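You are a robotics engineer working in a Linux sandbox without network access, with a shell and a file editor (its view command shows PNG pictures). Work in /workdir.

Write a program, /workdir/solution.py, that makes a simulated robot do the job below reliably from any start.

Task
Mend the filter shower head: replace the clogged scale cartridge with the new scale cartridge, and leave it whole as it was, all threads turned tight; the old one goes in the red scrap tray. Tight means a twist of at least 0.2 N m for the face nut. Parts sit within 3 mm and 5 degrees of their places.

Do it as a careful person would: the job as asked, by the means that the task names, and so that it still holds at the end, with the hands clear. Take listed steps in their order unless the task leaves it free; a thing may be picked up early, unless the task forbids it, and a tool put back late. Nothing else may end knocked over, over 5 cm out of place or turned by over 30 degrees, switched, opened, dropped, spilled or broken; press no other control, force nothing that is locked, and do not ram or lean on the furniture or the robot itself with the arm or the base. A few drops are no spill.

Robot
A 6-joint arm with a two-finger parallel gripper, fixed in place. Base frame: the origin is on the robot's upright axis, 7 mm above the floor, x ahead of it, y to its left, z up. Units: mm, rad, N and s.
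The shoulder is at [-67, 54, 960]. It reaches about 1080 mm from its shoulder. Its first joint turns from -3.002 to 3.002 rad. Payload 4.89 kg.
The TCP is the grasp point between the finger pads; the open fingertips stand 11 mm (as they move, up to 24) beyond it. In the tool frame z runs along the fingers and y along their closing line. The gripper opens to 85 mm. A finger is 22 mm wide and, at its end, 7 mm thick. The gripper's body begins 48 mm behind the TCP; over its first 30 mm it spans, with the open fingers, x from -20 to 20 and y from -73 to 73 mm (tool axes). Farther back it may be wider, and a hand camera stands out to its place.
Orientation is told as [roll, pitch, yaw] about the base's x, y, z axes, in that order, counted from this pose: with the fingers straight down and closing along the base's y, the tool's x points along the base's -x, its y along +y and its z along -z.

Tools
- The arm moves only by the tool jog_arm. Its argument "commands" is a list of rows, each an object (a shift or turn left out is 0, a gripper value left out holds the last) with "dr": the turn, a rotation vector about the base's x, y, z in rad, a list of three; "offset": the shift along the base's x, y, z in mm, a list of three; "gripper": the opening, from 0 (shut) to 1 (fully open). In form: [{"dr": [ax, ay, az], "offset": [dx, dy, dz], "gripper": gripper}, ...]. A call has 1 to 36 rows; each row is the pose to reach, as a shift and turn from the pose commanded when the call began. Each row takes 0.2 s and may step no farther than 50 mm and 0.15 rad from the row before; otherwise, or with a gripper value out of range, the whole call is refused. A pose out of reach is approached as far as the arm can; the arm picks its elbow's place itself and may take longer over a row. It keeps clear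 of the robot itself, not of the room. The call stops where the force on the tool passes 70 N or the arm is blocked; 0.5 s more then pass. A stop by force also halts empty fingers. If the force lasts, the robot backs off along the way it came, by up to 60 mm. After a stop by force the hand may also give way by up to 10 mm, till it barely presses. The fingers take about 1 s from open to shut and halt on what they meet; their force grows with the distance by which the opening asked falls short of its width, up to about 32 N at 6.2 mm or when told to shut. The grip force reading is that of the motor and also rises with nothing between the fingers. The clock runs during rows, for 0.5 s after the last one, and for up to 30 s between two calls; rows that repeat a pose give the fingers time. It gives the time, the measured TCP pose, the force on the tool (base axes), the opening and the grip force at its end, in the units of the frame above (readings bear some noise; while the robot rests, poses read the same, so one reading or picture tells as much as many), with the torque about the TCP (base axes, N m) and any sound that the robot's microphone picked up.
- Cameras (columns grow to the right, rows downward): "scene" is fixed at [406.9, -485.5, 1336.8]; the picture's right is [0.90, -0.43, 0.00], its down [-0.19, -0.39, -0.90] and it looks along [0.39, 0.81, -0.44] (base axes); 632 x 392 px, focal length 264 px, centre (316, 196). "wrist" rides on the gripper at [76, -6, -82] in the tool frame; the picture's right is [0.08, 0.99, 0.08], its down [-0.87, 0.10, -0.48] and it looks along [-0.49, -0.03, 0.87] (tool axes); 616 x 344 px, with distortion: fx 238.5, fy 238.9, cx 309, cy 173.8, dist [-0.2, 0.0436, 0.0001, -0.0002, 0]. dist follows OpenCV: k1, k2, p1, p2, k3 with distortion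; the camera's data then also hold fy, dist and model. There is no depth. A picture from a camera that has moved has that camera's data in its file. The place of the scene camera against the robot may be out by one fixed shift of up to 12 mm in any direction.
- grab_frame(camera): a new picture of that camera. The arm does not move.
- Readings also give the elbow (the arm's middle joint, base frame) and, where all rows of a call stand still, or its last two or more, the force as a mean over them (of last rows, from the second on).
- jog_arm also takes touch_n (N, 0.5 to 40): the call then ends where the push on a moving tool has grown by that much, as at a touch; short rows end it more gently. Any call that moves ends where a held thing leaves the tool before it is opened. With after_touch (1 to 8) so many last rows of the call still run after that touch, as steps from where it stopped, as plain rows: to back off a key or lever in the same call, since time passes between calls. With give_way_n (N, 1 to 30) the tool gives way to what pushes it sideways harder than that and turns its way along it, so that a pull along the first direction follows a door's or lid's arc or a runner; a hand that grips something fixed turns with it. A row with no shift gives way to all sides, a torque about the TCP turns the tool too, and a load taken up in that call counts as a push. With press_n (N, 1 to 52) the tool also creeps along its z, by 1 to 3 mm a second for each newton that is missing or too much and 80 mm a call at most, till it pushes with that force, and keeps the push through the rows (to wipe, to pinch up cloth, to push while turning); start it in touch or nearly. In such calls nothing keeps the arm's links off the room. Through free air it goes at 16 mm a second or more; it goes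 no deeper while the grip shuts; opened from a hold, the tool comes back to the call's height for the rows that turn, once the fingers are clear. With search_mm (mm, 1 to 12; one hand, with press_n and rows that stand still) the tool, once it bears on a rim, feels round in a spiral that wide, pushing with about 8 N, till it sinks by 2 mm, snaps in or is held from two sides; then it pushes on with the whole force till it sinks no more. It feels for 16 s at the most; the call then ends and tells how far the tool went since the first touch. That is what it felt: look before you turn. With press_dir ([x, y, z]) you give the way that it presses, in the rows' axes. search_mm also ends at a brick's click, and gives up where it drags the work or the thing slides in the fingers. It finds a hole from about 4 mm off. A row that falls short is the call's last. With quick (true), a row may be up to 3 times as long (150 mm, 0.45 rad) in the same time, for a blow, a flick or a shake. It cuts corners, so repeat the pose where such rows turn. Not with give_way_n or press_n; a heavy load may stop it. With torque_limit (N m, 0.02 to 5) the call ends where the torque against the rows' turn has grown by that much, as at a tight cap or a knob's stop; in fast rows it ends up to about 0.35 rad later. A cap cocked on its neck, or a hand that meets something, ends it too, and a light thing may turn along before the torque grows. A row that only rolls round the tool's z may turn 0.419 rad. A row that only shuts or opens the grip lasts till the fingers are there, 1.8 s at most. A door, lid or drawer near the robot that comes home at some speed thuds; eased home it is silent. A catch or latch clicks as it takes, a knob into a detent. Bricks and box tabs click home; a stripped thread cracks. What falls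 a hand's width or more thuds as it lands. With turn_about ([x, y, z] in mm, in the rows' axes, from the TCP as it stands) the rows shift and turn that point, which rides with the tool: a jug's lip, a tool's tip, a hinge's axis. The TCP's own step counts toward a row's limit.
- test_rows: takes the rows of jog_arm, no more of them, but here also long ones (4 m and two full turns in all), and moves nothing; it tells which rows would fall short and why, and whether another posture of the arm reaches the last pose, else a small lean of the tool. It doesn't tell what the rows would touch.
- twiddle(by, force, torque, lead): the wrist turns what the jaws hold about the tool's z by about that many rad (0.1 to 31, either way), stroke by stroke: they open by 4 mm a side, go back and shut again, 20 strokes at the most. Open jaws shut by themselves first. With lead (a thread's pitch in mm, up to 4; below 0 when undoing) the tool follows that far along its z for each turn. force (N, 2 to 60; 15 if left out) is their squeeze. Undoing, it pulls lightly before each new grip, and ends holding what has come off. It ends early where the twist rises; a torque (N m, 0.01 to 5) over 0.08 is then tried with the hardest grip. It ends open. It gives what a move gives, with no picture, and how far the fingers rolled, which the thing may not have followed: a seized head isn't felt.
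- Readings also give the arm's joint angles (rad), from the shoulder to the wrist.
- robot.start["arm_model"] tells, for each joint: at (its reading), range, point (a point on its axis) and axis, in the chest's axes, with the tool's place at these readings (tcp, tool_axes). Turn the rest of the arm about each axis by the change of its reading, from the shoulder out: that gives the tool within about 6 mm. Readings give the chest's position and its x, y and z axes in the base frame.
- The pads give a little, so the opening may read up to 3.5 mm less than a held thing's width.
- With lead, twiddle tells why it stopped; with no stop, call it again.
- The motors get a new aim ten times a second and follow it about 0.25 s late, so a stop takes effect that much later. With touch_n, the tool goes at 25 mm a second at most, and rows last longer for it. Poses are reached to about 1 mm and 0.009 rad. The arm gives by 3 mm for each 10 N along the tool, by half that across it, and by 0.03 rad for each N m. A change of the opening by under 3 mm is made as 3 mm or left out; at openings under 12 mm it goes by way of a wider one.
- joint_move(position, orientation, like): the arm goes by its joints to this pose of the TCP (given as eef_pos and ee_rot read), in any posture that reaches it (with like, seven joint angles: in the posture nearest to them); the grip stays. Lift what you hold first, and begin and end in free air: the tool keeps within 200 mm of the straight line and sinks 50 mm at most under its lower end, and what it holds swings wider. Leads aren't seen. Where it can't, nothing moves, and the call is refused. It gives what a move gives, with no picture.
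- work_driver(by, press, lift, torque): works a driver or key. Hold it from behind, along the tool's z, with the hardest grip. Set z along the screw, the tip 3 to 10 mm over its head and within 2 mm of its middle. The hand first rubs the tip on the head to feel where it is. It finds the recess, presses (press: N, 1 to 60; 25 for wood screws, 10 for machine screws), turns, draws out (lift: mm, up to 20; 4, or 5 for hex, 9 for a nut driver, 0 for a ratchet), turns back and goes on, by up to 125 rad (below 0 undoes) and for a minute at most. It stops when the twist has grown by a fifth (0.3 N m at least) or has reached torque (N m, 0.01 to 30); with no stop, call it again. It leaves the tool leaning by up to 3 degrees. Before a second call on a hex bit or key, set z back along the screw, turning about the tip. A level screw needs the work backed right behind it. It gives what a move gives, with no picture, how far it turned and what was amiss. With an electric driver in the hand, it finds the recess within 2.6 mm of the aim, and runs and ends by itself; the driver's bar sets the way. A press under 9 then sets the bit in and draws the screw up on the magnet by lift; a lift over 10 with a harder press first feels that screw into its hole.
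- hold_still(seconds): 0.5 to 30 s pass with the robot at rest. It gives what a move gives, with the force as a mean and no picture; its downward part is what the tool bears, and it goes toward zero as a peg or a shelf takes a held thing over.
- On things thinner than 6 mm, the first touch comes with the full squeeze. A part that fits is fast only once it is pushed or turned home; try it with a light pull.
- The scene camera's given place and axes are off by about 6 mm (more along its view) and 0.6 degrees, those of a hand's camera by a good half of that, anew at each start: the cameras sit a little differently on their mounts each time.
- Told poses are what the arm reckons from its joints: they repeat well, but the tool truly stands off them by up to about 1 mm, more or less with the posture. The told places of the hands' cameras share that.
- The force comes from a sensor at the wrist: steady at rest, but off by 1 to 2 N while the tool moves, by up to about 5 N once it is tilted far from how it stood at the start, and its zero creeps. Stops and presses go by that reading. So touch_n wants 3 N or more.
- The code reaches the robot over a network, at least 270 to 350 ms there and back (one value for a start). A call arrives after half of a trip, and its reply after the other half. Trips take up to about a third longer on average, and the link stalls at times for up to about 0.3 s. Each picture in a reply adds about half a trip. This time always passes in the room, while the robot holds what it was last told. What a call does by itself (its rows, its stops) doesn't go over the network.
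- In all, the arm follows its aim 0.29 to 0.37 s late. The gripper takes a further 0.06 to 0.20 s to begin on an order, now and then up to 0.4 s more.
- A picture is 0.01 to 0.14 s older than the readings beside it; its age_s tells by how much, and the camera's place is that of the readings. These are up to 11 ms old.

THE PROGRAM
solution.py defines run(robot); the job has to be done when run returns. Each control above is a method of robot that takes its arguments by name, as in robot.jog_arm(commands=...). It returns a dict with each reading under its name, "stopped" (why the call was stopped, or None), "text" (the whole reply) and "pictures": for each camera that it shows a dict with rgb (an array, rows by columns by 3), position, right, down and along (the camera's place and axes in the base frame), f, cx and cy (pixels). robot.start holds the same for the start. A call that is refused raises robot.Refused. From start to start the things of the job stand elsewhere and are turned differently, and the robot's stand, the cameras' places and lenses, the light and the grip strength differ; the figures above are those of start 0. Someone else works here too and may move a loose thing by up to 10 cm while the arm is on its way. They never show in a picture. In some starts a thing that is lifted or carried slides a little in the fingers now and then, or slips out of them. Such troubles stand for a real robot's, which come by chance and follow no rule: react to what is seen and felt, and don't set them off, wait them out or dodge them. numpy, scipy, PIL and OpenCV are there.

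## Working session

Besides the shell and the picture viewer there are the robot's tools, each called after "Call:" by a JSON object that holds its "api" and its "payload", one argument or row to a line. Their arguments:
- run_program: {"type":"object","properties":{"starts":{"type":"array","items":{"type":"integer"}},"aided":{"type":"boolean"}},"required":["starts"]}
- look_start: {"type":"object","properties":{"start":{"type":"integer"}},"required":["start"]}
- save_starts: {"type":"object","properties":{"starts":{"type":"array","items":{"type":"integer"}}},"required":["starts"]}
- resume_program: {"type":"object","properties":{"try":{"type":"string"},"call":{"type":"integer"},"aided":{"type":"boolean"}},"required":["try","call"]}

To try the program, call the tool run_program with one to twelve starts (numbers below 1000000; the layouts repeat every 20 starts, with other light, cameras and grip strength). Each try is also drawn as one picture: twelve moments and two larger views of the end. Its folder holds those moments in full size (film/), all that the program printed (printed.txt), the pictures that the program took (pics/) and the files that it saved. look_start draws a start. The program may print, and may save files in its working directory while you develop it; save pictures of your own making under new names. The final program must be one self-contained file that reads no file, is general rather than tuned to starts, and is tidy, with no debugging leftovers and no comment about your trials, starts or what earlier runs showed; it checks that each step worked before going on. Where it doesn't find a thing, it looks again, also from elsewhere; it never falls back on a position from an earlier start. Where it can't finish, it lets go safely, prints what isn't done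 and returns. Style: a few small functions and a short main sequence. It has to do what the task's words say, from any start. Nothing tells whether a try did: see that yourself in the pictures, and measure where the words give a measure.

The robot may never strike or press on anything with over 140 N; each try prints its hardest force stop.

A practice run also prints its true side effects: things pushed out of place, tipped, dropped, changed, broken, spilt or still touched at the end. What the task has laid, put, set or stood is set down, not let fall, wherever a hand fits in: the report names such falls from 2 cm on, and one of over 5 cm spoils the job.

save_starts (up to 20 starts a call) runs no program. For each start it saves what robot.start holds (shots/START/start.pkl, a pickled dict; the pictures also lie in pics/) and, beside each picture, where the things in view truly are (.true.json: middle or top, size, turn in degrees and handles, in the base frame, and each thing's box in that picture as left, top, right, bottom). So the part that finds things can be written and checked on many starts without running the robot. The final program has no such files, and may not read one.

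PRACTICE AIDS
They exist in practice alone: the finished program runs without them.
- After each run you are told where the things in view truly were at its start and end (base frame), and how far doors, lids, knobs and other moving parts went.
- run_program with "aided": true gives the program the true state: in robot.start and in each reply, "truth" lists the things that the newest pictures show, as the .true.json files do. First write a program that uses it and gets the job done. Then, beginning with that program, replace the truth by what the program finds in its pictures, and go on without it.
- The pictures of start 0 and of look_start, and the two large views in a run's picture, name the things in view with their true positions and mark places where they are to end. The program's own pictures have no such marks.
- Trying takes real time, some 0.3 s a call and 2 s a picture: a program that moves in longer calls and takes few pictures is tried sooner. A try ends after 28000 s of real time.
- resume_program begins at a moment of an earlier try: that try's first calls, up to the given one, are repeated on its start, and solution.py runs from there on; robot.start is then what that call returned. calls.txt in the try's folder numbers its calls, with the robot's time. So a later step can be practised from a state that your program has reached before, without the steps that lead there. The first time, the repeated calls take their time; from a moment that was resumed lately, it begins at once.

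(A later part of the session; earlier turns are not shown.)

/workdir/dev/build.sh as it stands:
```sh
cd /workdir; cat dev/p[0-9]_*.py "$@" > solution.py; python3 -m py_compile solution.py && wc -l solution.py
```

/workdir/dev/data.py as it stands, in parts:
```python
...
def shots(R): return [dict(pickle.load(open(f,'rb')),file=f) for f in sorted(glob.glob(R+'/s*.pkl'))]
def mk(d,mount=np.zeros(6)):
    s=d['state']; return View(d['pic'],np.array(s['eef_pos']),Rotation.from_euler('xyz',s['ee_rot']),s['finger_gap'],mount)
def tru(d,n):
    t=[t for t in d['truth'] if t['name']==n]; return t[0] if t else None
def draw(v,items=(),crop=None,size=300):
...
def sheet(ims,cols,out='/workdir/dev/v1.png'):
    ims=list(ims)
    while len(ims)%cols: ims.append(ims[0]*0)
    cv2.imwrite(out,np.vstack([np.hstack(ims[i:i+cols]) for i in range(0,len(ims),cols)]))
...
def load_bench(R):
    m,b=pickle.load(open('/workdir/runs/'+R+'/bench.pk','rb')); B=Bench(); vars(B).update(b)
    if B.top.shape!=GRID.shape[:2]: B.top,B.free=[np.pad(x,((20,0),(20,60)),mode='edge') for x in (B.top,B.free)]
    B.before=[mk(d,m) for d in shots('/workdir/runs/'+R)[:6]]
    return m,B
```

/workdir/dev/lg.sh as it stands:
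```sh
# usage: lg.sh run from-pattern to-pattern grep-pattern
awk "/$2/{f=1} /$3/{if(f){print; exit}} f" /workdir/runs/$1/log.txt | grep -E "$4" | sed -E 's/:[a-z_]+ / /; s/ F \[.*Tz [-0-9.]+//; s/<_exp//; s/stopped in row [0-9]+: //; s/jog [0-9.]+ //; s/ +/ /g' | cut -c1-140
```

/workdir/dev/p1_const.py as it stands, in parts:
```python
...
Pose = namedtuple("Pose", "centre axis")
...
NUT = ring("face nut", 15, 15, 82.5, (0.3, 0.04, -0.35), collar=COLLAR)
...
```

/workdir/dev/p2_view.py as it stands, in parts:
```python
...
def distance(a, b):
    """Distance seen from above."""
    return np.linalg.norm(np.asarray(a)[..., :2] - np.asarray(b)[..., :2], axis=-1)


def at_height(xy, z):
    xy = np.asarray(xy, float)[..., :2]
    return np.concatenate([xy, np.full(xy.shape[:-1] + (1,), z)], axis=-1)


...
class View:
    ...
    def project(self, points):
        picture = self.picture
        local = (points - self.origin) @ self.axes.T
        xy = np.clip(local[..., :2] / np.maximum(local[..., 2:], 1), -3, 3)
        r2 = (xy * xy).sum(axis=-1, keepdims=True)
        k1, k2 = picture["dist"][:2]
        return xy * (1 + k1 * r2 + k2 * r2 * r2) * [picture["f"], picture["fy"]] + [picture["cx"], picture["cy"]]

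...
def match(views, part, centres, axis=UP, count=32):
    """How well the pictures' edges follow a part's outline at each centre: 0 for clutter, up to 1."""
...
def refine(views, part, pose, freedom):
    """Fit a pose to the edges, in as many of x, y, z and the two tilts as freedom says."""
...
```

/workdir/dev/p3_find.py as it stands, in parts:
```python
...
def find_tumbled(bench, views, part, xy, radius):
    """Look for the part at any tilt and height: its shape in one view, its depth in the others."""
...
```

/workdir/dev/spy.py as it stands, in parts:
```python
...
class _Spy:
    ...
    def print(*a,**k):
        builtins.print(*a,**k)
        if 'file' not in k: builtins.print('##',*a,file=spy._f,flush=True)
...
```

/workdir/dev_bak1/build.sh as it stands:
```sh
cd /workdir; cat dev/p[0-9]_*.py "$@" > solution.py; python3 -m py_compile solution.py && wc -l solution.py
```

Call:
{"api": "run_program", "payload": {
  "starts": [21,22,24,27,28,29,31,32,13,35,36,39],
  "aided": true
}}

```text
start 21: the program crashed; ended at 72 s after 33 calls; force stops 0; side effects: none; picture: runs/017_start21/film.png
truly, at the start (base frame, mm): new scale cartridge middle [715.0, 215.0, 740.0], turned 129.0 degrees; filter barrel middle [806.0, 180.0, 779.0], turned -6.0 degrees; swirl disc middle [806.0, 180.0, 802.0], turned -6.0 degrees; spray plate middle [806.0, 180.0, 809.0], turned -6.0 degrees; face nut middle [806.0, 180.0, 821.0], turned -6.0 degrees; red scrap tray top [698.0, -63.0, 735.0], turned 155.0 degrees; scrap tray middle [698.0, -63.0, 744.0], turned 155.0 degrees
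truly, at the end (base frame, mm): new scale cartridge middle [715.0, 215.0, 740.0], turned 129.0 degrees; filter barrel middle [806.0, 180.0, 779.0], turned -6.0 degrees; swirl disc middle [806.0, 180.0, 802.0], turned -6.0 degrees; spray plate middle [806.0, 180.0, 809.0], turned -6.0 degrees; face nut middle [806.0, 180.0, 821.0], turned -6.0 degrees; red scrap tray top [698.0, -63.0, 735.0], turned 155.0 degrees; scrap tray middle [698.0, -63.0, 744.0], turned 155.0 degrees; leaflet middle [1084.0, 188.0, 864.0], turned -82.0 degrees
Traceback (most recent call last):
  File "solution.py", line 1077, in run
    _run(spy)
    ~~~~^^^^^
  File "solution.py", line 1035, in run
    survey(arm, bench)
    ~~~~~~^^^^^^^^^^^^
  File "solution.py", line 1081, in g
    r=f(*a,**k); print('#>',name,fmt(r,*a),file=a[0].robot._f,flush=True); return r
                                 ~~~^^^^^^
  File "solution.py", line 1089, in <lambda>
    _note('survey',lambda r,*a:(_pk.dump((a[0].mount,{k:(v if k!='loose' else {}) for k,v in vars(a[1]).items()}),open('bench.pk','wb')),a[0].mount.round(3),a[1].rod,a[1].table,a[1].tray.mean(0)))
                                ~~~~~~~~^^^^^^^^^^^^^^^^^^^^^^^^^^^^^^^^^^^^^^^^^^^^^^^^^^^^^^^^^^^^^^^^^^^^^^^^^^^^^^^^^^^^^^^^^^^^^^^^
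_pickle.PicklingError: Can't pickle <class '<run_path>.View'>: import of module '<run_path>' failed

start 22: the program crashed; ended at 70 s after 33 calls; force stops 0; side effects: none; picture: runs/017_start22/film.png
truly, at the start (base frame, mm): new scale cartridge middle [558.0, 277.0, 744.0], turned 34.0 degrees; filter barrel middle [612.0, 421.0, 784.0], turned 10.0 degrees; swirl disc middle [612.0, 421.0, 806.0], turned 10.0 degrees; spray plate middle [612.0, 421.0, 814.0], turned 10.0 degrees; face nut middle [612.0, 421.0, 826.0], turned -153.0 degrees; red scrap tray top [741.0, 251.0, 739.0], turned -54.0 degrees; scrap tray middle [741.0, 251.0, 748.0], turned -54.0 degrees
truly, at the end (base frame, mm): new scale cartridge middle [558.0, 277.0, 744.0], turned 34.0 degrees; filter barrel middle [612.0, 421.0, 784.0], turned 10.0 degrees; swirl disc middle [612.0, 421.0, 806.0], turned 10.0 degrees; spray plate middle [612.0, 421.0, 814.0], turned 10.0 degrees; face nut middle [612.0, 421.0, 826.0], turned -153.0 degrees; red scrap tray top [741.0, 251.0, 739.0], turned -54.0 degrees; scrap tray middle [741.0, 251.0, 748.0], turned -54.0 degrees; leaflet middle [929.0, 457.0, 868.0], turned -72.0 degrees
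Traceback (most recent call last):
  File "solution.py", line 1077, in run
    _run(spy)
    ~~~~^^^^^
  File "solution.py", line 1035, in run
    survey(arm, bench)
    ~~~~~~^^^^^^^^^^^^
  File "solution.py", line 1081, in g
    r=f(*a,**k); print('#>',name,fmt(r,*a),file=a[0].robot._f,flush=True); return r
                                 ~~~^^^^^^
  File "solution.py", line 1089, in <lambda>
    _note('survey',lambda r,*a:(_pk.dump((a[0].mount,{k:(v if k!='loose' else {}) for k,v in vars(a[1]).items()}),open('bench.pk','wb')),a[0].mount.round(3),a[1].rod,a[1].table,a[1].tray.mean(0)))
                                ~~~~~~~~^^^^^^^^^^^^^^^^^^^^^^^^^^^^^^^^^^^^^^^^^^^^^^^^^^^^^^^^^^^^^^^^^^^^^^^^^^^^^^^^^^^^^^^^^^^^^^^^
_pickle.PicklingError: Can't pickle <class '<run_path>.View'>: import of module '<run_path>' failed

start 24: the program crashed; ended at 71 s after 33 calls; force stops 0; side effects: none; picture: runs/017_start24/film.png
truly, at the start (base frame, mm): new scale cartridge middle [709.0, -57.0, 752.0], turned 66.0 degrees; filter barrel middle [880.0, 52.0, 791.0], turned -12.0 degrees; swirl disc middle [880.0, 52.0, 813.0], turned -12.0 degrees; spray plate middle [880.0, 52.0, 821.0], turned -12.0 degrees; face nut middle [880.0, 52.0, 834.0], turned -90.0 degrees; red scrap tray top [824.0, -145.0, 746.0], turned 4.0 degrees; scrap tray middle [824.0, -145.0, 755.0], turned 4.0 degrees
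truly, at the end (base frame, mm): new scale cartridge middle [709.0, -57.0, 752.0], turned 66.0 degrees; filter barrel middle [880.0, 52.0, 791.0], turned -12.0 degrees; swirl disc middle [880.0, 52.0, 813.0], turned -12.0 degrees; spray plate middle [880.0, 52.0, 821.0], turned -12.0 degrees; face nut middle [880.0, 52.0, 834.0], turned -90.0 degrees; red scrap tray top [824.0, -145.0, 746.0], turned 4.0 degrees; scrap tray middle [824.0, -145.0, 755.0], turned 4.0 degrees
Traceback (most recent call last):
  File "solution.py", line 1077, in run
    _run(spy)
    ~~~~^^^^^
  File "solution.py", line 1035, in run
    survey(arm, bench)
    ~~~~~~^^^^^^^^^^^^
  File "solution.py", line 1081, in g
    r=f(*a,**k); print('#>',name,fmt(r,*a),file=a[0].robot._f,flush=True); return r
                                 ~~~^^^^^^
  File "solution.py", line 1089, in <lambda>
    _note('survey',lambda r,*a:(_pk.dump((a[0].mount,{k:(v if k!='loose' else {}) for k,v in vars(a[1]).items()}),open('bench.pk','wb')),a[0].mount.round(3),a[1].rod,a[1].table,a[1].tray.mean(0)))
                                ~~~~~~~~^^^^^^^^^^^^^^^^^^^^^^^^^^^^^^^^^^^^^^^^^^^^^^^^^^^^^^^^^^^^^^^^^^^^^^^^^^^^^^^^^^^^^^^^^^^^^^^^
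_pickle.PicklingError: Can't pickle <class '<run_path>.View'>: import of module '<run_path>' failed

start 27: the program crashed; ended at 69 s after 33 calls; force stops 0; side effects: none; picture: runs/017_start27/film.png
truly, at the start (base frame, mm): new scale cartridge middle [786.0, 212.0, 742.0], turned 138.0 degrees; filter barrel middle [706.0, 106.0, 781.0], turned -9.0 degrees; swirl disc middle [706.0, 106.0, 804.0], turned -9.0 degrees; spray plate middle [706.0, 106.0, 812.0], turned -9.0 degrees; face nut middle [706.0, 106.0, 824.0], turned -28.0 degrees; red scrap tray top [678.0, -188.0, 737.0], turned -97.0 degrees
truly, at the end (base frame, mm): new scale cartridge middle [786.0, 212.0, 742.0], turned 138.0 degrees; filter barrel middle [706.0, 106.0, 781.0], turned -9.0 degrees; swirl disc middle [706.0, 106.0, 804.0], turned -9.0 degrees; spray plate middle [706.0, 106.0, 812.0], turned -9.0 degrees; face nut middle [706.0, 106.0, 824.0], turned -28.0 degrees; red scrap tray top [678.0, -188.0, 737.0], turned -97.0 degrees; leaflet middle [1018.0, 106.0, 866.0], turned -113.0 degrees; scrap tray middle [678.0, -188.0, 746.0], turned -97.0 degrees
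Traceback (most recent call last):
  File "solution.py", line 1077, in run
    _run(spy)
    ~~~~^^^^^
  File "solution.py", line 1035, in run
    survey(arm, bench)
    ~~~~~~^^^^^^^^^^^^
  File "solution.py", line 1081, in g
    r=f(*a,**k); print('#>',name,fmt(r,*a),file=a[0].robot._f,flush=True); return r
                                 ~~~^^^^^^
  File "solution.py", line 1089, in <lambda>
    _note('survey',lambda r,*a:(_pk.dump((a[0].mount,{k:(v if k!='loose' else {}) for k,v in vars(a[1]).items()}),open('bench.pk','wb')),a[0].mount.round(3),a[1].rod,a[1].table,a[1].tray.mean(0)))
                                ~~~~~~~~^^^^^^^^^^^^^^^^^^^^^^^^^^^^^^^^^^^^^^^^^^^^^^^^^^^^^^^^^^^^^^^^^^^^^^^^^^^^^^^^^^^^^^^^^^^^^^^^
_pickle.PicklingError: Can't pickle <class '<run_path>.View'>: import of module '<run_path>' failed

start 28: the program crashed; ended at 70 s after 33 calls; force stops 0; side effects: none; picture: runs/017_start28/film.png
truly, at the start (base frame, mm): new scale cartridge middle [921.0, 240.0, 749.0], turned 23.0 degrees; filter barrel middle [872.0, 131.0, 788.0], turned -7.0 degrees; swirl disc middle [872.0, 131.0, 811.0], turned -7.0 degrees; spray plate middle [872.0, 131.0, 819.0], turned -7.0 degrees; face nut middle [872.0, 131.0, 831.0], turned -25.0 degrees; red scrap tray top [840.0, -97.0, 744.0], turned -65.0 degrees; scrap tray middle [840.0, -97.0, 753.0], turned -65.0 degrees
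truly, at the end (base frame, mm): new scale cartridge middle [921.0, 240.0, 749.0], turned 23.0 degrees; filter barrel middle [872.0, 131.0, 788.0], turned -7.0 degrees; swirl disc middle [872.0, 131.0, 811.0], turned -7.0 degrees; spray plate middle [872.0, 131.0, 819.0], turned -7.0 degrees; face nut middle [872.0, 131.0, 831.0], turned -25.0 degrees; red scrap tray top [840.0, -97.0, 744.0], turned -65.0 degrees; scrap tray middle [840.0, -97.0, 753.0], turned -65.0 degrees; leaflet middle [1162.0, -11.0, 873.0], turned -101.0 degrees
Traceback (most recent call last):
  File "solution.py", line 1077, in run
    _run(spy)
    ~~~~^^^^^
  File "solution.py", line 1035, in run
    survey(arm, bench)
    ~~~~~~^^^^^^^^^^^^
  File "solution.py", line 1081, in g
    r=f(*a,**k); print('#>',name,fmt(r,*a),file=a[0].robot._f,flush=True); return r
                                 ~~~^^^^^^
  File "solution.py", line 1089, in <lambda>
    _note('survey',lambda r,*a:(_pk.dump((a[0].mount,{k:(v if k!='loose' else {}) for k,v in vars(a[1]).items()}),open('bench.pk','wb')),a[0].mount.round(3),a[1].rod,a[1].table,a[1].tray.mean(0)))
                                ~~~~~~~~^^^^^^^^^^^^^^^^^^^^^^^^^^^^^^^^^^^^^^^^^^^^^^^^^^^^^^^^^^^^^^^^^^^^^^^^^^^^^^^^^^^^^^^^^^^^^^^^
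_pickle.PicklingError: Can't pickle <class '<run_path>.View'>: import of module '<run_path>' failed

start 29: the program crashed; ended at 65 s after 33 calls; force stops 0; side effects: none; picture: runs/017_start29/film.png
truly, at the start (base frame, mm): new scale cartridge middle [659.0, 213.0, 756.0], turned 54.0 degrees; filter barrel middle [695.0, 323.0, 795.0], turned -2.0 degrees; swirl disc middle [695.0, 323.0, 818.0], turned -2.0 degrees; spray plate middle [695.0, 323.0, 826.0], turned -2.0 degrees; face nut middle [695.0, 323.0, 837.0], turned -2.0 degrees; red scrap tray top [667.0, 111.0, 751.0], turned -80.0 degrees
truly, at the end (base frame, mm): new scale cartridge middle [659.0, 213.0, 756.0], turned 54.0 degrees; filter barrel middle [695.0, 323.0, 795.0], turned -2.0 degrees; swirl disc middle [695.0, 323.0, 818.0], turned -2.0 degrees; spray plate middle [695.0, 323.0, 826.0], turned -2.0 degrees; face nut middle [695.0, 323.0, 837.0], turned -2.0 degrees; red scrap tray top [667.0, 111.0, 751.0], turned -80.0 degrees; scrap tray middle [667.0, 111.0, 760.0], turned -80.0 degrees; leaflet middle [1001.0, 199.0, 880.0], turned -110.0 degrees
Traceback (most recent call last):
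  File "solution.py", line 1077, in run
    _run(spy)
    ~~~~^^^^^
  File "solution.py", line 1035, in run
    survey(arm, bench)
    ~~~~~~^^^^^^^^^^^^
  File "solution.py", line 1081, in g
    r=f(*a,**k); print('#>',name,fmt(r,*a),file=a[0].robot._f,flush=True); return r
                                 ~~~^^^^^^
  File "solution.py", line 1089, in <lambda>
    _note('survey',lambda r,*a:(_pk.dump((a[0].mount,{k:(v if k!='loose' else {}) for k,v in vars(a[1]).items()}),open('bench.pk','wb')),a[0].mount.round(3),a[1].rod,a[1].table,a[1].tray.mean(0)))
                                ~~~~~~~~^^^^^^^^^^^^^^^^^^^^^^^^^^^^^^^^^^^^^^^^^^^^^^^^^^^^^^^^^^^^^^^^^^^^^^^^^^^^^^^^^^^^^^^^^^^^^^^^
_pickle.PicklingError: Can't pickle <class '<run_path>.View'>: import of module '<run_path>' failed

start 31: the program crashed; ended at 71 s after 33 calls; force stops 0; side effects: none; picture: runs/017_start31/film.png
truly, at the start (base frame, mm): new scale cartridge middle [574.0, 336.0, 748.0], turned 156.0 degrees; filter barrel middle [721.0, 407.0, 787.0], turned 13.0 degrees; swirl disc middle [721.0, 407.0, 809.0], turned 13.0 degrees; spray plate middle [721.0, 407.0, 817.0], turned 13.0 degrees; face nut middle [721.0, 407.0, 831.0], turned 151.0 degrees; red scrap tray top [706.0, 235.0, 742.0], turned -95.0 degrees; scrap tray middle [706.0, 235.0, 751.0], turned -95.0 degrees
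truly, at the end (base frame, mm): new scale cartridge middle [574.0, 336.0, 748.0], turned 156.0 degrees; filter barrel middle [721.0, 407.0, 787.0], turned 13.0 degrees; swirl disc middle [721.0, 407.0, 809.0], turned 13.0 degrees; spray plate middle [721.0, 407.0, 817.0], turned 13.0 degrees; face nut middle [721.0, 407.0, 831.0], turned 151.0 degrees; red scrap tray top [706.0, 235.0, 742.0], turned -95.0 degrees; scrap tray middle [706.0, 235.0, 751.0], turned -95.0 degrees; leaflet middle [1069.0, 349.0, 871.0], turned -73.0 degrees
Traceback (most recent call last):
  File "solution.py", line 1077, in run
    _run(spy)
    ~~~~^^^^^
  File "solution.py", line 1035, in run
    survey(arm, bench)
    ~~~~~~^^^^^^^^^^^^
  File "solution.py", line 1081, in g
    r=f(*a,**k); print('#>',name,fmt(r,*a),file=a[0].robot._f,flush=True); return r
                                 ~~~^^^^^^
  File "solution.py", line 1089, in <lambda>
    _note('survey',lambda r,*a:(_pk.dump((a[0].mount,{k:(v if k!='loose' else {}) for k,v in vars(a[1]).items()}),open('bench.pk','wb')),a[0].mount.round(3),a[1].rod,a[1].table,a[1].tray.mean(0)))
                                ~~~~~~~~^^^^^^^^^^^^^^^^^^^^^^^^^^^^^^^^^^^^^^^^^^^^^^^^^^^^^^^^^^^^^^^^^^^^^^^^^^^^^^^^^^^^^^^^^^^^^^^^
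_pickle.PicklingError: Can't pickle <class '<run_path>.View'>: import of module '<run_path>' failed

start 32: the program crashed; ended at 70 s after 33 calls; force stops 0; side effects: none; picture: runs/017_start32/film.png
truly, at the start (base frame, mm): new scale cartridge middle [656.0, 253.0, 757.0], turned 70.0 degrees; filter barrel middle [722.0, 408.0, 796.0], turned 4.0 degrees; swirl disc middle [722.0, 408.0, 818.0], turned 4.0 degrees; spray plate middle [722.0, 408.0, 826.0], turned 4.0 degrees; face nut middle [722.0, 408.0, 837.0], turned 4.0 degrees; red scrap tray top [761.0, 223.0, 751.0], turned -92.0 degrees; wall bracket pack middle [838.0, -114.0, 778.0], turned -85.0 degrees
truly, at the end (base frame, mm): new scale cartridge middle [656.0, 253.0, 757.0], turned 70.0 degrees; filter barrel middle [722.0, 408.0, 796.0], turned 4.0 degrees; swirl disc middle [722.0, 408.0, 818.0], turned 4.0 degrees; spray plate middle [722.0, 408.0, 826.0], turned 4.0 degrees; face nut middle [722.0, 408.0, 837.0], turned 4.0 degrees; red scrap tray top [761.0, 223.0, 751.0], turned -92.0 degrees; scrap tray middle [761.0, 223.0, 760.0], turned -92.0 degrees; leaflet middle [1060.0, 383.0, 880.0], turned -82.0 degrees
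Traceback (most recent call last):
  File "solution.py", line 1077, in run
    _run(spy)
    ~~~~^^^^^
  File "solution.py", line 1035, in run
    survey(arm, bench)
    ~~~~~~^^^^^^^^^^^^
  File "solution.py", line 1081, in g
    r=f(*a,**k); print('#>',name,fmt(r,*a),file=a[0].robot._f,flush=True); return r
                                 ~~~^^^^^^
  File "solution.py", line 1089, in <lambda>
    _note('survey',lambda r,*a:(_pk.dump((a[0].mount,{k:(v if k!='loose' else {}) for k,v in vars(a[1]).items()}),open('bench.pk','wb')),a[0].mount.round(3),a[1].rod,a[1].table,a[1].tray.mean(0)))
                                ~~~~~~~~^^^^^^^^^^^^^^^^^^^^^^^^^^^^^^^^^^^^^^^^^^^^^^^^^^^^^^^^^^^^^^^^^^^^^^^^^^^^^^^^^^^^^^^^^^^^^^^^
_pickle.PicklingError: Can't pickle <class '<run_path>.View'>: import of module '<run_path>' failed

start 13: the program crashed; ended at 70 s after 33 calls; force stops 0; side effects: none; picture: runs/017_start13/film.png
truly, at the start (base frame, mm): new scale cartridge middle [778.0, 81.0, 755.0], turned -103.0 degrees; filter barrel middle [770.0, 243.0, 795.0], turned 1.0 degrees; swirl disc middle [770.0, 243.0, 817.0], turned 1.0 degrees; spray plate middle [770.0, 243.0, 825.0], turned 1.0 degrees; face nut middle [770.0, 243.0, 839.0], turned -19.0 degrees; red scrap tray top [584.0, 205.0, 750.0], turned -134.0 degrees
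truly, at the end (base frame, mm): new scale cartridge middle [778.0, 81.0, 755.0], turned -103.0 degrees; filter barrel middle [770.0, 243.0, 795.0], turned 1.0 degrees; swirl disc middle [770.0, 243.0, 817.0], turned 1.0 degrees; spray plate middle [770.0, 243.0, 825.0], turned 1.0 degrees; face nut middle [770.0, 243.0, 839.0], turned -19.0 degrees; red scrap tray top [584.0, 205.0, 750.0], turned -134.0 degrees; scrap tray middle [584.0, 205.0, 759.0], turned -134.0 degrees; leaflet middle [1109.0, 181.0, 879.0], turned -93.0 degrees
Traceback (most recent call last):
  File "solution.py", line 1077, in run
    _run(spy)
    ~~~~^^^^^
  File "solution.py", line 1035, in run
    survey(arm, bench)
    ~~~~~~^^^^^^^^^^^^
  File "solution.py", line 1081, in g
    r=f(*a,**k); print('#>',name,fmt(r,*a),file=a[0].robot._f,flush=True); return r
                                 ~~~^^^^^^
  File "solution.py", line 1089, in <lambda>
    _note('survey',lambda r,*a:(_pk.dump((a[0].mount,{k:(v if k!='loose' else {}) for k,v in vars(a[1]).items()}),open('bench.pk','wb')),a[0].mount.round(3),a[1].rod,a[1].table,a[1].tray.mean(0)))
                                ~~~~~~~~^^^^^^^^^^^^^^^^^^^^^^^^^^^^^^^^^^^^^^^^^^^^^^^^^^^^^^^^^^^^^^^^^^^^^^^^^^^^^^^^^^^^^^^^^^^^^^^^
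_pickle.PicklingError: Can't pickle <class '<run_path>.View'>: import of module '<run_path>' failed

start 35: the program crashed; ended at 70 s after 33 calls; force stops 0; side effects: none; picture: runs/017_start35/film.png
truly, at the start (base frame, mm): new scale cartridge middle [743.0, 372.0, 741.0], turned -27.0 degrees; filter barrel middle [852.0, 354.0, 781.0], turned -1.0 degrees; swirl disc middle [852.0, 354.0, 803.0], turned -1.0 degrees; spray plate middle [852.0, 354.0, 811.0], turned -1.0 degrees; face nut middle [852.0, 354.0, 824.0], turned 91.0 degrees; red scrap tray top [851.0, 149.0, 736.0], turned 94.0 degrees; scrap tray middle [851.0, 149.0, 745.0], turned 94.0 degrees
truly, at the end (base frame, mm): new scale cartridge middle [743.0, 372.0, 741.0], turned -27.0 degrees; filter barrel middle [852.0, 354.0, 781.0], turned -1.0 degrees; swirl disc middle [852.0, 354.0, 803.0], turned -1.0 degrees; spray plate middle [852.0, 354.0, 811.0], turned -1.0 degrees; face nut middle [852.0, 354.0, 824.0], turned 91.0 degrees; red scrap tray top [851.0, 149.0, 736.0], turned 94.0 degrees; scrap tray middle [851.0, 149.0, 745.0], turned 94.0 degrees; leaflet middle [1161.0, 390.0, 865.0], turned -71.0 degrees
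Traceback (most recent call last):
  File "solution.py", line 1077, in run
    _run(spy)
    ~~~~^^^^^
  File "solution.py", line 1035, in run
    survey(arm, bench)
    ~~~~~~^^^^^^^^^^^^
  File "solution.py", line 1081, in g
    r=f(*a,**k); print('#>',name,fmt(r,*a),file=a[0].robot._f,flush=True); return r
                                 ~~~^^^^^^
  File "solution.py", line 1089, in <lambda>
    _note('survey',lambda r,*a:(_pk.dump((a[0].mount,{k:(v if k!='loose' else {}) for k,v in vars(a[1]).items()}),open('bench.pk','wb')),a[0].mount.round(3),a[1].rod,a[1].table,a[1].tray.mean(0)))
                                ~~~~~~~~^^^^^^^^^^^^^^^^^^^^^^^^^^^^^^^^^^^^^^^^^^^^^^^^^^^^^^^^^^^^^^^^^^^^^^^^^^^^^^^^^^^^^^^^^^^^^^^^
_pickle.PicklingError: Can't pickle <class '<run_path>.View'>: import of module '<run_path>' failed

start 36: the program crashed; ended at 65 s after 33 calls; force stops 0; side effects: none; picture: runs/017_start36/film.png
truly, at the start (base frame, mm): new scale cartridge middle [701.0, 87.0, 758.0], turned 23.0 degrees; filter barrel middle [832.0, 331.0, 798.0], turned 1.0 degrees; swirl disc middle [832.0, 331.0, 820.0], turned 1.0 degrees; spray plate middle [832.0, 331.0, 828.0], turned 1.0 degrees; face nut middle [832.0, 331.0, 842.0], turned -59.0 degrees; red scrap tray top [915.0, 145.0, 753.0], turned -91.0 degrees
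truly, at the end (base frame, mm): new scale cartridge middle [701.0, 87.0, 758.0], turned 23.0 degrees; filter barrel middle [832.0, 331.0, 798.0], turned 1.0 degrees; swirl disc middle [832.0, 331.0, 820.0], turned 1.0 degrees; spray plate middle [832.0, 331.0, 828.0], turned 1.0 degrees; face nut middle [832.0, 331.0, 842.0], turned -59.0 degrees; red scrap tray top [915.0, 145.0, 753.0], turned -91.0 degrees; scrap tray middle [915.0, 145.0, 762.0], turned -91.0 degrees; leaflet middle [1133.0, 299.0, 882.0], turned -88.0 degrees
Traceback (most recent call last):
  File "solution.py", line 1077, in run
    _run(spy)
    ~~~~^^^^^
  File "solution.py", line 1035, in run
    survey(arm, bench)
    ~~~~~~^^^^^^^^^^^^
  File "solution.py", line 1081, in g
    r=f(*a,**k); print('#>',name,fmt(r,*a),file=a[0].robot._f,flush=True); return r
                                 ~~~^^^^^^
  File "solution.py", line 1089, in <lambda>
    _note('survey',lambda r,*a:(_pk.dump((a[0].mount,{k:(v if k!='loose' else {}) for k,v in vars(a[1]).items()}),open('bench.pk','wb')),a[0].mount.round(3),a[1].rod,a[1].table,a[1].tray.mean(0)))
                                ~~~~~~~~^^^^^^^^^^^^^^^^^^^^^^^^^^^^^^^^^^^^^^^^^^^^^^^^^^^^^^^^^^^^^^^^^^^^^^^^^^^^^^^^^^^^^^^^^^^^^^^^
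_pickle.PicklingError: Can't pickle <class '<run_path>.View'>: import of module '<run_path>' failed

start 39: the program crashed; ended at 70 s after 33 calls; force stops 0; side effects: none; picture: runs/017_start39/film.png
truly, at the start (base frame, mm): new scale cartridge middle [752.0, 62.0, 746.0], turned -146.0 degrees; filter barrel middle [898.0, 100.0, 785.0], turned -10.0 degrees; swirl disc middle [898.0, 100.0, 807.0], turned -10.0 degrees; spray plate middle [898.0, 100.0, 815.0], turned -10.0 degrees; face nut middle [898.0, 100.0, 829.0], turned 136.0 degrees; red scrap tray top [881.0, -31.0, 740.0], turned -163.0 degrees
truly, at the end (base frame, mm): new scale cartridge middle [752.0, 62.0, 746.0], turned -146.0 degrees; filter barrel middle [898.0, 100.0, 785.0], turned -10.0 degrees; swirl disc middle [898.0, 100.0, 807.0], turned -10.0 degrees; spray plate middle [898.0, 100.0, 815.0], turned -10.0 degrees; face nut middle [898.0, 100.0, 829.0], turned 136.0 degrees; red scrap tray top [881.0, -31.0, 740.0], turned -163.0 degrees; scrap tray middle [881.0, -31.0, 749.0], turned -163.0 degrees; leaflet middle [1206.0, 57.0, 869.0], turned -116.0 degrees
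Traceback (most recent call last):
  File "solution.py", line 1077, in run
    _run(spy)
    ~~~~^^^^^
  File "solution.py", line 1035, in run
    survey(arm, bench)
    ~~~~~~^^^^^^^^^^^^
  File "solution.py", line 1081, in g
    r=f(*a,**k); print('#>',name,fmt(r,*a),file=a[0].robot._f,flush=True); return r
                                 ~~~^^^^^^
  File "solution.py", line 1089, in <lambda>
    _note('survey',lambda r,*a:(_pk.dump((a[0].mount,{k:(v if k!='loose' else {}) for k,v in vars(a[1]).items()}),open('bench.pk','wb')),a[0].mount.round(3),a[1].rod,a[1].table,a[1].tray.mean(0)))
                                ~~~~~~~~^^^^^^^^^^^^^^^^^^^^^^^^^^^^^^^^^^^^^^^^^^^^^^^^^^^^^^^^^^^^^^^^^^^^^^^^^^^^^^^^^^^^^^^^^^^^^^^^
_pickle.PicklingError: Can't pickle <class '<run_path>.View'>: import of module '<run_path>' failed
```

```bash
cd /workdir && sed -i "s/(v if k!='loose' else {})/(v if k not in('loose','before') else {})/" dev/spy.py && sh dev/build.sh dev/spy.py
```

```text
1089 solution.py
```

Call:
{"api": "run_program", "payload": {
  "starts": [39],
  "aided": true
}}

```text
start 39: the program ran to its end; ended at 1424 s after 567 calls; force stops 0; side effects: none; picture: runs/018_start39/film.png
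truly, at the start (base frame, mm): new scale cartridge middle [752.0, 62.0, 746.0], turned -146.0 degrees; filter barrel middle [898.0, 100.0, 785.0], turned -10.0 degrees; swirl disc middle [898.0, 100.0, 807.0], turned -10.0 degrees; spray plate middle [898.0, 100.0, 815.0], turned -10.0 degrees; face nut middle [898.0, 100.0, 829.0], turned 136.0 degrees; red scrap tray top [881.0, -31.0, 740.0], turned -163.0 degrees
truly, at the end (base frame, mm): filter barrel middle [899.0, 100.0, 785.0], turned -12.0 degrees; swirl disc middle [899.0, 100.0, 807.0], turned -12.0 degrees; spray plate middle [899.0, 100.0, 815.0], turned -11.0 degrees; face nut middle [898.0, 100.0, 827.0], turned -3.0 degrees; clogged scale cartridge middle [880.0, -28.0, 750.0], turned -10.0 degrees; red scrap tray top [881.0, -30.0, 740.0], turned -163.0 degrees; scrap tray middle [881.0, -30.0, 749.0], turned -163.0 degrees; leaflet middle [1206.0, 57.0, 869.0], turned -116.0 degrees
The face nut is not in the fingers.
Looking for the face nut.
The face nut did not lie square in the fingers.
Looking for the face nut.
The face nut did not lie square in the fingers.
Looking for the face nut.
The face nut did not lie square in the fingers.
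Looking for the face nut.
The fingers met something beside the face nut.
Looking for the face nut.
The face nut did not lie square in the fingers.
Looking for the face nut.
The face nut withstands 0.27 N m.
The shower head is mended.
```

```bash
cd /workdir && grep -B3 'not in the fingers' runs/018_start39/log.txt | cut -c1-200 | head -3; sh dev/lg.sh 018_start39 'not in the fingers' 'locate spray' '^#> (loc|cho)|^##.*(met|square)|take_from_table:.*PIC|feel' | head -40; grep 'twiddle<tighten' runs/018_start39/log.txt | sed -E 's/ F \[.*Tz [-0-9.]+//' | cut -c30-220
```

```text
313 see_in_hand<take_from_table:face_nut PIC ([775.0, 162.0, 764.0], 0)
#> see_in_hand face nut [ -0.8   0.2 -18.2] [-0.2 -1. ] was [ -0.1  -0.  -18.6]
314 carry<lift_clear<slide_on:face_nut jog 725.5 [775.2, 161.3, 873.6] [0.002, 0.002, 0.002] F [0.0, -0.2, -0.2] Tz -0.04 g 23.7 0.0 stopped in row 5: the held thing left the tool {'heard': 'thud'}
#> locate face nut [735.8 162. 743.7] [ 0. 0. -1.] m=0.82
#> choose_grip face nut [-1.05 1. 46. ]
340 take_from_table PIC ([736.0, 162.0, 744.0], 180)
342 feel<take_from_table [743.0, 148.4, 759.4] [0.004, 1.004, -1.047] g 45.9 0.1 
345 see_in_hand<take_from_table PIC ([735.0, 162.0, 764.0], 180)
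352 feel<lower<park [753.2, 138.4, 766.6] [0.002, -0.534, -0.002] g 29.1 20.9 TOUCH 
## The face nut did not lie square in the fingers.
#> locate face nut [781.6 131.4 747.8] [-0.99 0.12 0.07] m=0.34
#> choose_grip face nut [-0.13 -0.57 46. ]
385 take_from_table PIC ([768.0, 138.0, 751.0], 90)
387 feel<take_from_table [773.4, 133.2, 762.9] [-0.002, -0.573, -0.124] g 45.9 0.0 
390 see_in_hand<take_from_table PIC ([767.0, 134.0, 771.0], 90)
397 feel<lower<park [756.7, 74.6, 762.3] [0.005, 0.572, 0.002] g 29.1 17.5 TOUCH 
398 feel<lower<park [756.7, 74.6, 762.3] [0.005, 0.572, 0.002] g 29.1 17.6 TOUCH 
## The face nut did not lie square in the fingers.
#> locate face nut [748.1 74.7 743.7] [ 0. 0. -1.] m=0.82
#> choose_grip face nut [ 1.05 1. 46. ]
423 take_from_table PIC ([748.0, 75.0, 744.0], 180)
425 feel<take_from_table [756.0, 88.8, 759.4] [0.004, 1.002, 1.047] g 46.5 0.0 
428 see_in_hand<take_from_table PIC ([748.0, 75.0, 764.0], 180)
435 feel<lower<park [753.2, 138.0, 767.8] [-0.007, -0.532, -0.001] g 28.8 17.9 TOUCH 
## The face nut did not lie square in the fingers.
#> locate face nut [777.4 137.5 750. ] [ 1. -0.01 -0.03] m=0.43
#> choose_grip face nut [-1.0e-02 5.7e-01 4.6e+01]
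462 take_from_table PIC ([768.0, 138.0, 751.0], 90)
464 feel<take_from_table [784.5, 136.1, 769.1] [0.0, 0.569, -0.009] g 46.5 0.0 TOUCH 
## The fingers met something beside the face nut.
#> locate face nut [770.4 138.1 753. ] [ 0.88 -0.01 -0.47] m=0.47
#> choose_grip face nut [-2.0e-02 -0.0e+00 4.6e+01]
489 take_from_table PIC ([768.0, 138.0, 751.0], 90)
491 feel<take_from_table [770.3, 138.0, 768.3] [-0.002, -0.002, -0.019] g 46.5 0.0 
494 see_in_hand<take_from_table PIC ([768.0, 139.0, 771.0], 90)
501 feel<lower<park [763.7, 137.8, 765.8] [0.002, -0.566, 0.0] g 29.1 18.0 TOUCH 
## The face nut did not lie square in the fingers.
#> locate face nut [769.1 137.9 743.7] [0. 0. 1.] m=0.83
#> choose_grip face nut [-0.52 0. 46. ]
526 take_from_table PIC ([769.0, 138.0, 744.0], 0)
528 feel<take_from_table [769.0, 138.0, 762.0] [0.002, 0.003, -0.524] g 46.5 0.0 
531 see_in_hand<take_from_table PIC ([769.0, 139.0, 764.0], 0)
536 feel<slide_on<fit [898.5, 99.4, 855.6] [-0.003, 0.002, 0.003] g 28.8 17.5 
nut twi 1258.6 [898.3, 99.6, 852.8] [0.012, -0.001, -2.613] g 44.1 0.0  {'fingers rolled': 18.326, 'strokes': 7}
nut twi 1335.7 [898.3, 99.6, 849.9] [0.012, -0.009, -2.606] g 44.1 0.0  {'fingers rolled': 15.708, 'strokes': 6}
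nut twi 1383.2 [898.6, 99.4, 847.1] [0.0, 0.003, 0.235] g 44.1 0.0 the twist at the wrist rose to the torque asked for {'fingers rolled': 3.159, 'strokes': 4}
nut twi 1399.7 [898.7, 99.4, 847.1] [0.0, 0.004, -0.311] g 44.1 0.1  {'fingers rolled': 0.506, 'strokes': 2}
nut twi 1414.0 [898.8, 99.4, 847.0] [0.0, 0.003, -0.316] g 44.1 0.1 the twist at the wrist rose to the torque asked for {'fingers rolled': 0.0, 'strokes': 2}
```

```bash
cd /workdir && cat > dev/t1.py <<'E'
exec(open('/workdir/dev/data.py').read())
ims=[]
for run,b in (('018_start39','018_start39'),('016_start3','011_start3')):
    m,B=load_bench(b)
    D=[d for d in shots('/workdir/runs/'+run) if d['tag'].startswith('look_at<search') and 'face_nut' in d['tag'] and tru(d,'face nut') and tru(d,'face nut')['tilt']==90 and distance(tru(d,'face nut')['centre'],d['state']['eef_pos'])<60][:3]
    V=[mk(d,m) for d in D]; t=tru(D[0],'face nut')
    p=refine(V,NUT,Pose(at_height(t['centre'],B.table+15),np.array([1.,0,0])),2); q=find_tumbled(B,V,NUT,p.centre,55)
    print(t,p.centre,[round(match([v],NUT,*p),2) for v in V],match(V,NUT,*p),q and (q,match(V,NUT,*q)))
    ims+=[draw(v,[(NUT,p)],2.2,250) for v in V]
    for v in V:
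        ims.append(cv2.resize(cv2.getRectSubPix(v.picture['rgb'][...,::-1].copy(),(70,70),tuple(v.project(p.centre))),(250,250),interpolation=cv2.INTER_CUBIC))
sheet(ims,6)
E
python3 dev/t1.py
```

```text
{'name': 'face nut', 'centre': [768.0, 138.0, 751.0], 'size': [30.0, 30.0, 15.0], 'yaw': -90.0, 'tilt': 90, 'foot_top_z': [733.0, 769.0]} [767.86 137.48 751.24] [np.float64(0.14), np.float64(0.49), np.float64(0.24)] 0.37192243110809137 (Pose(centre=array([775.15, 133.94, 747.96]), axis=array([ 0.39,  0.21, -0.9 ])), np.float64(0.4657092109250537))
{'name': 'face nut', 'centre': [686.0, 355.0, 752.0], 'size': [30.0, 30.0, 15.0], 'yaw': 90.0, 'tilt': 90, 'foot_top_z': [735.0, 768.0]} [685.56 355.63 751.5 ] [np.float64(0.38), np.float64(0.58), np.float64(0.22)] 0.4865660236767647 (Pose(centre=array([687.92, 356.29, 754.7 ]), axis=array([ 0.89, -0.04, -0.45])), np.float64(0.4575735047483191))
```

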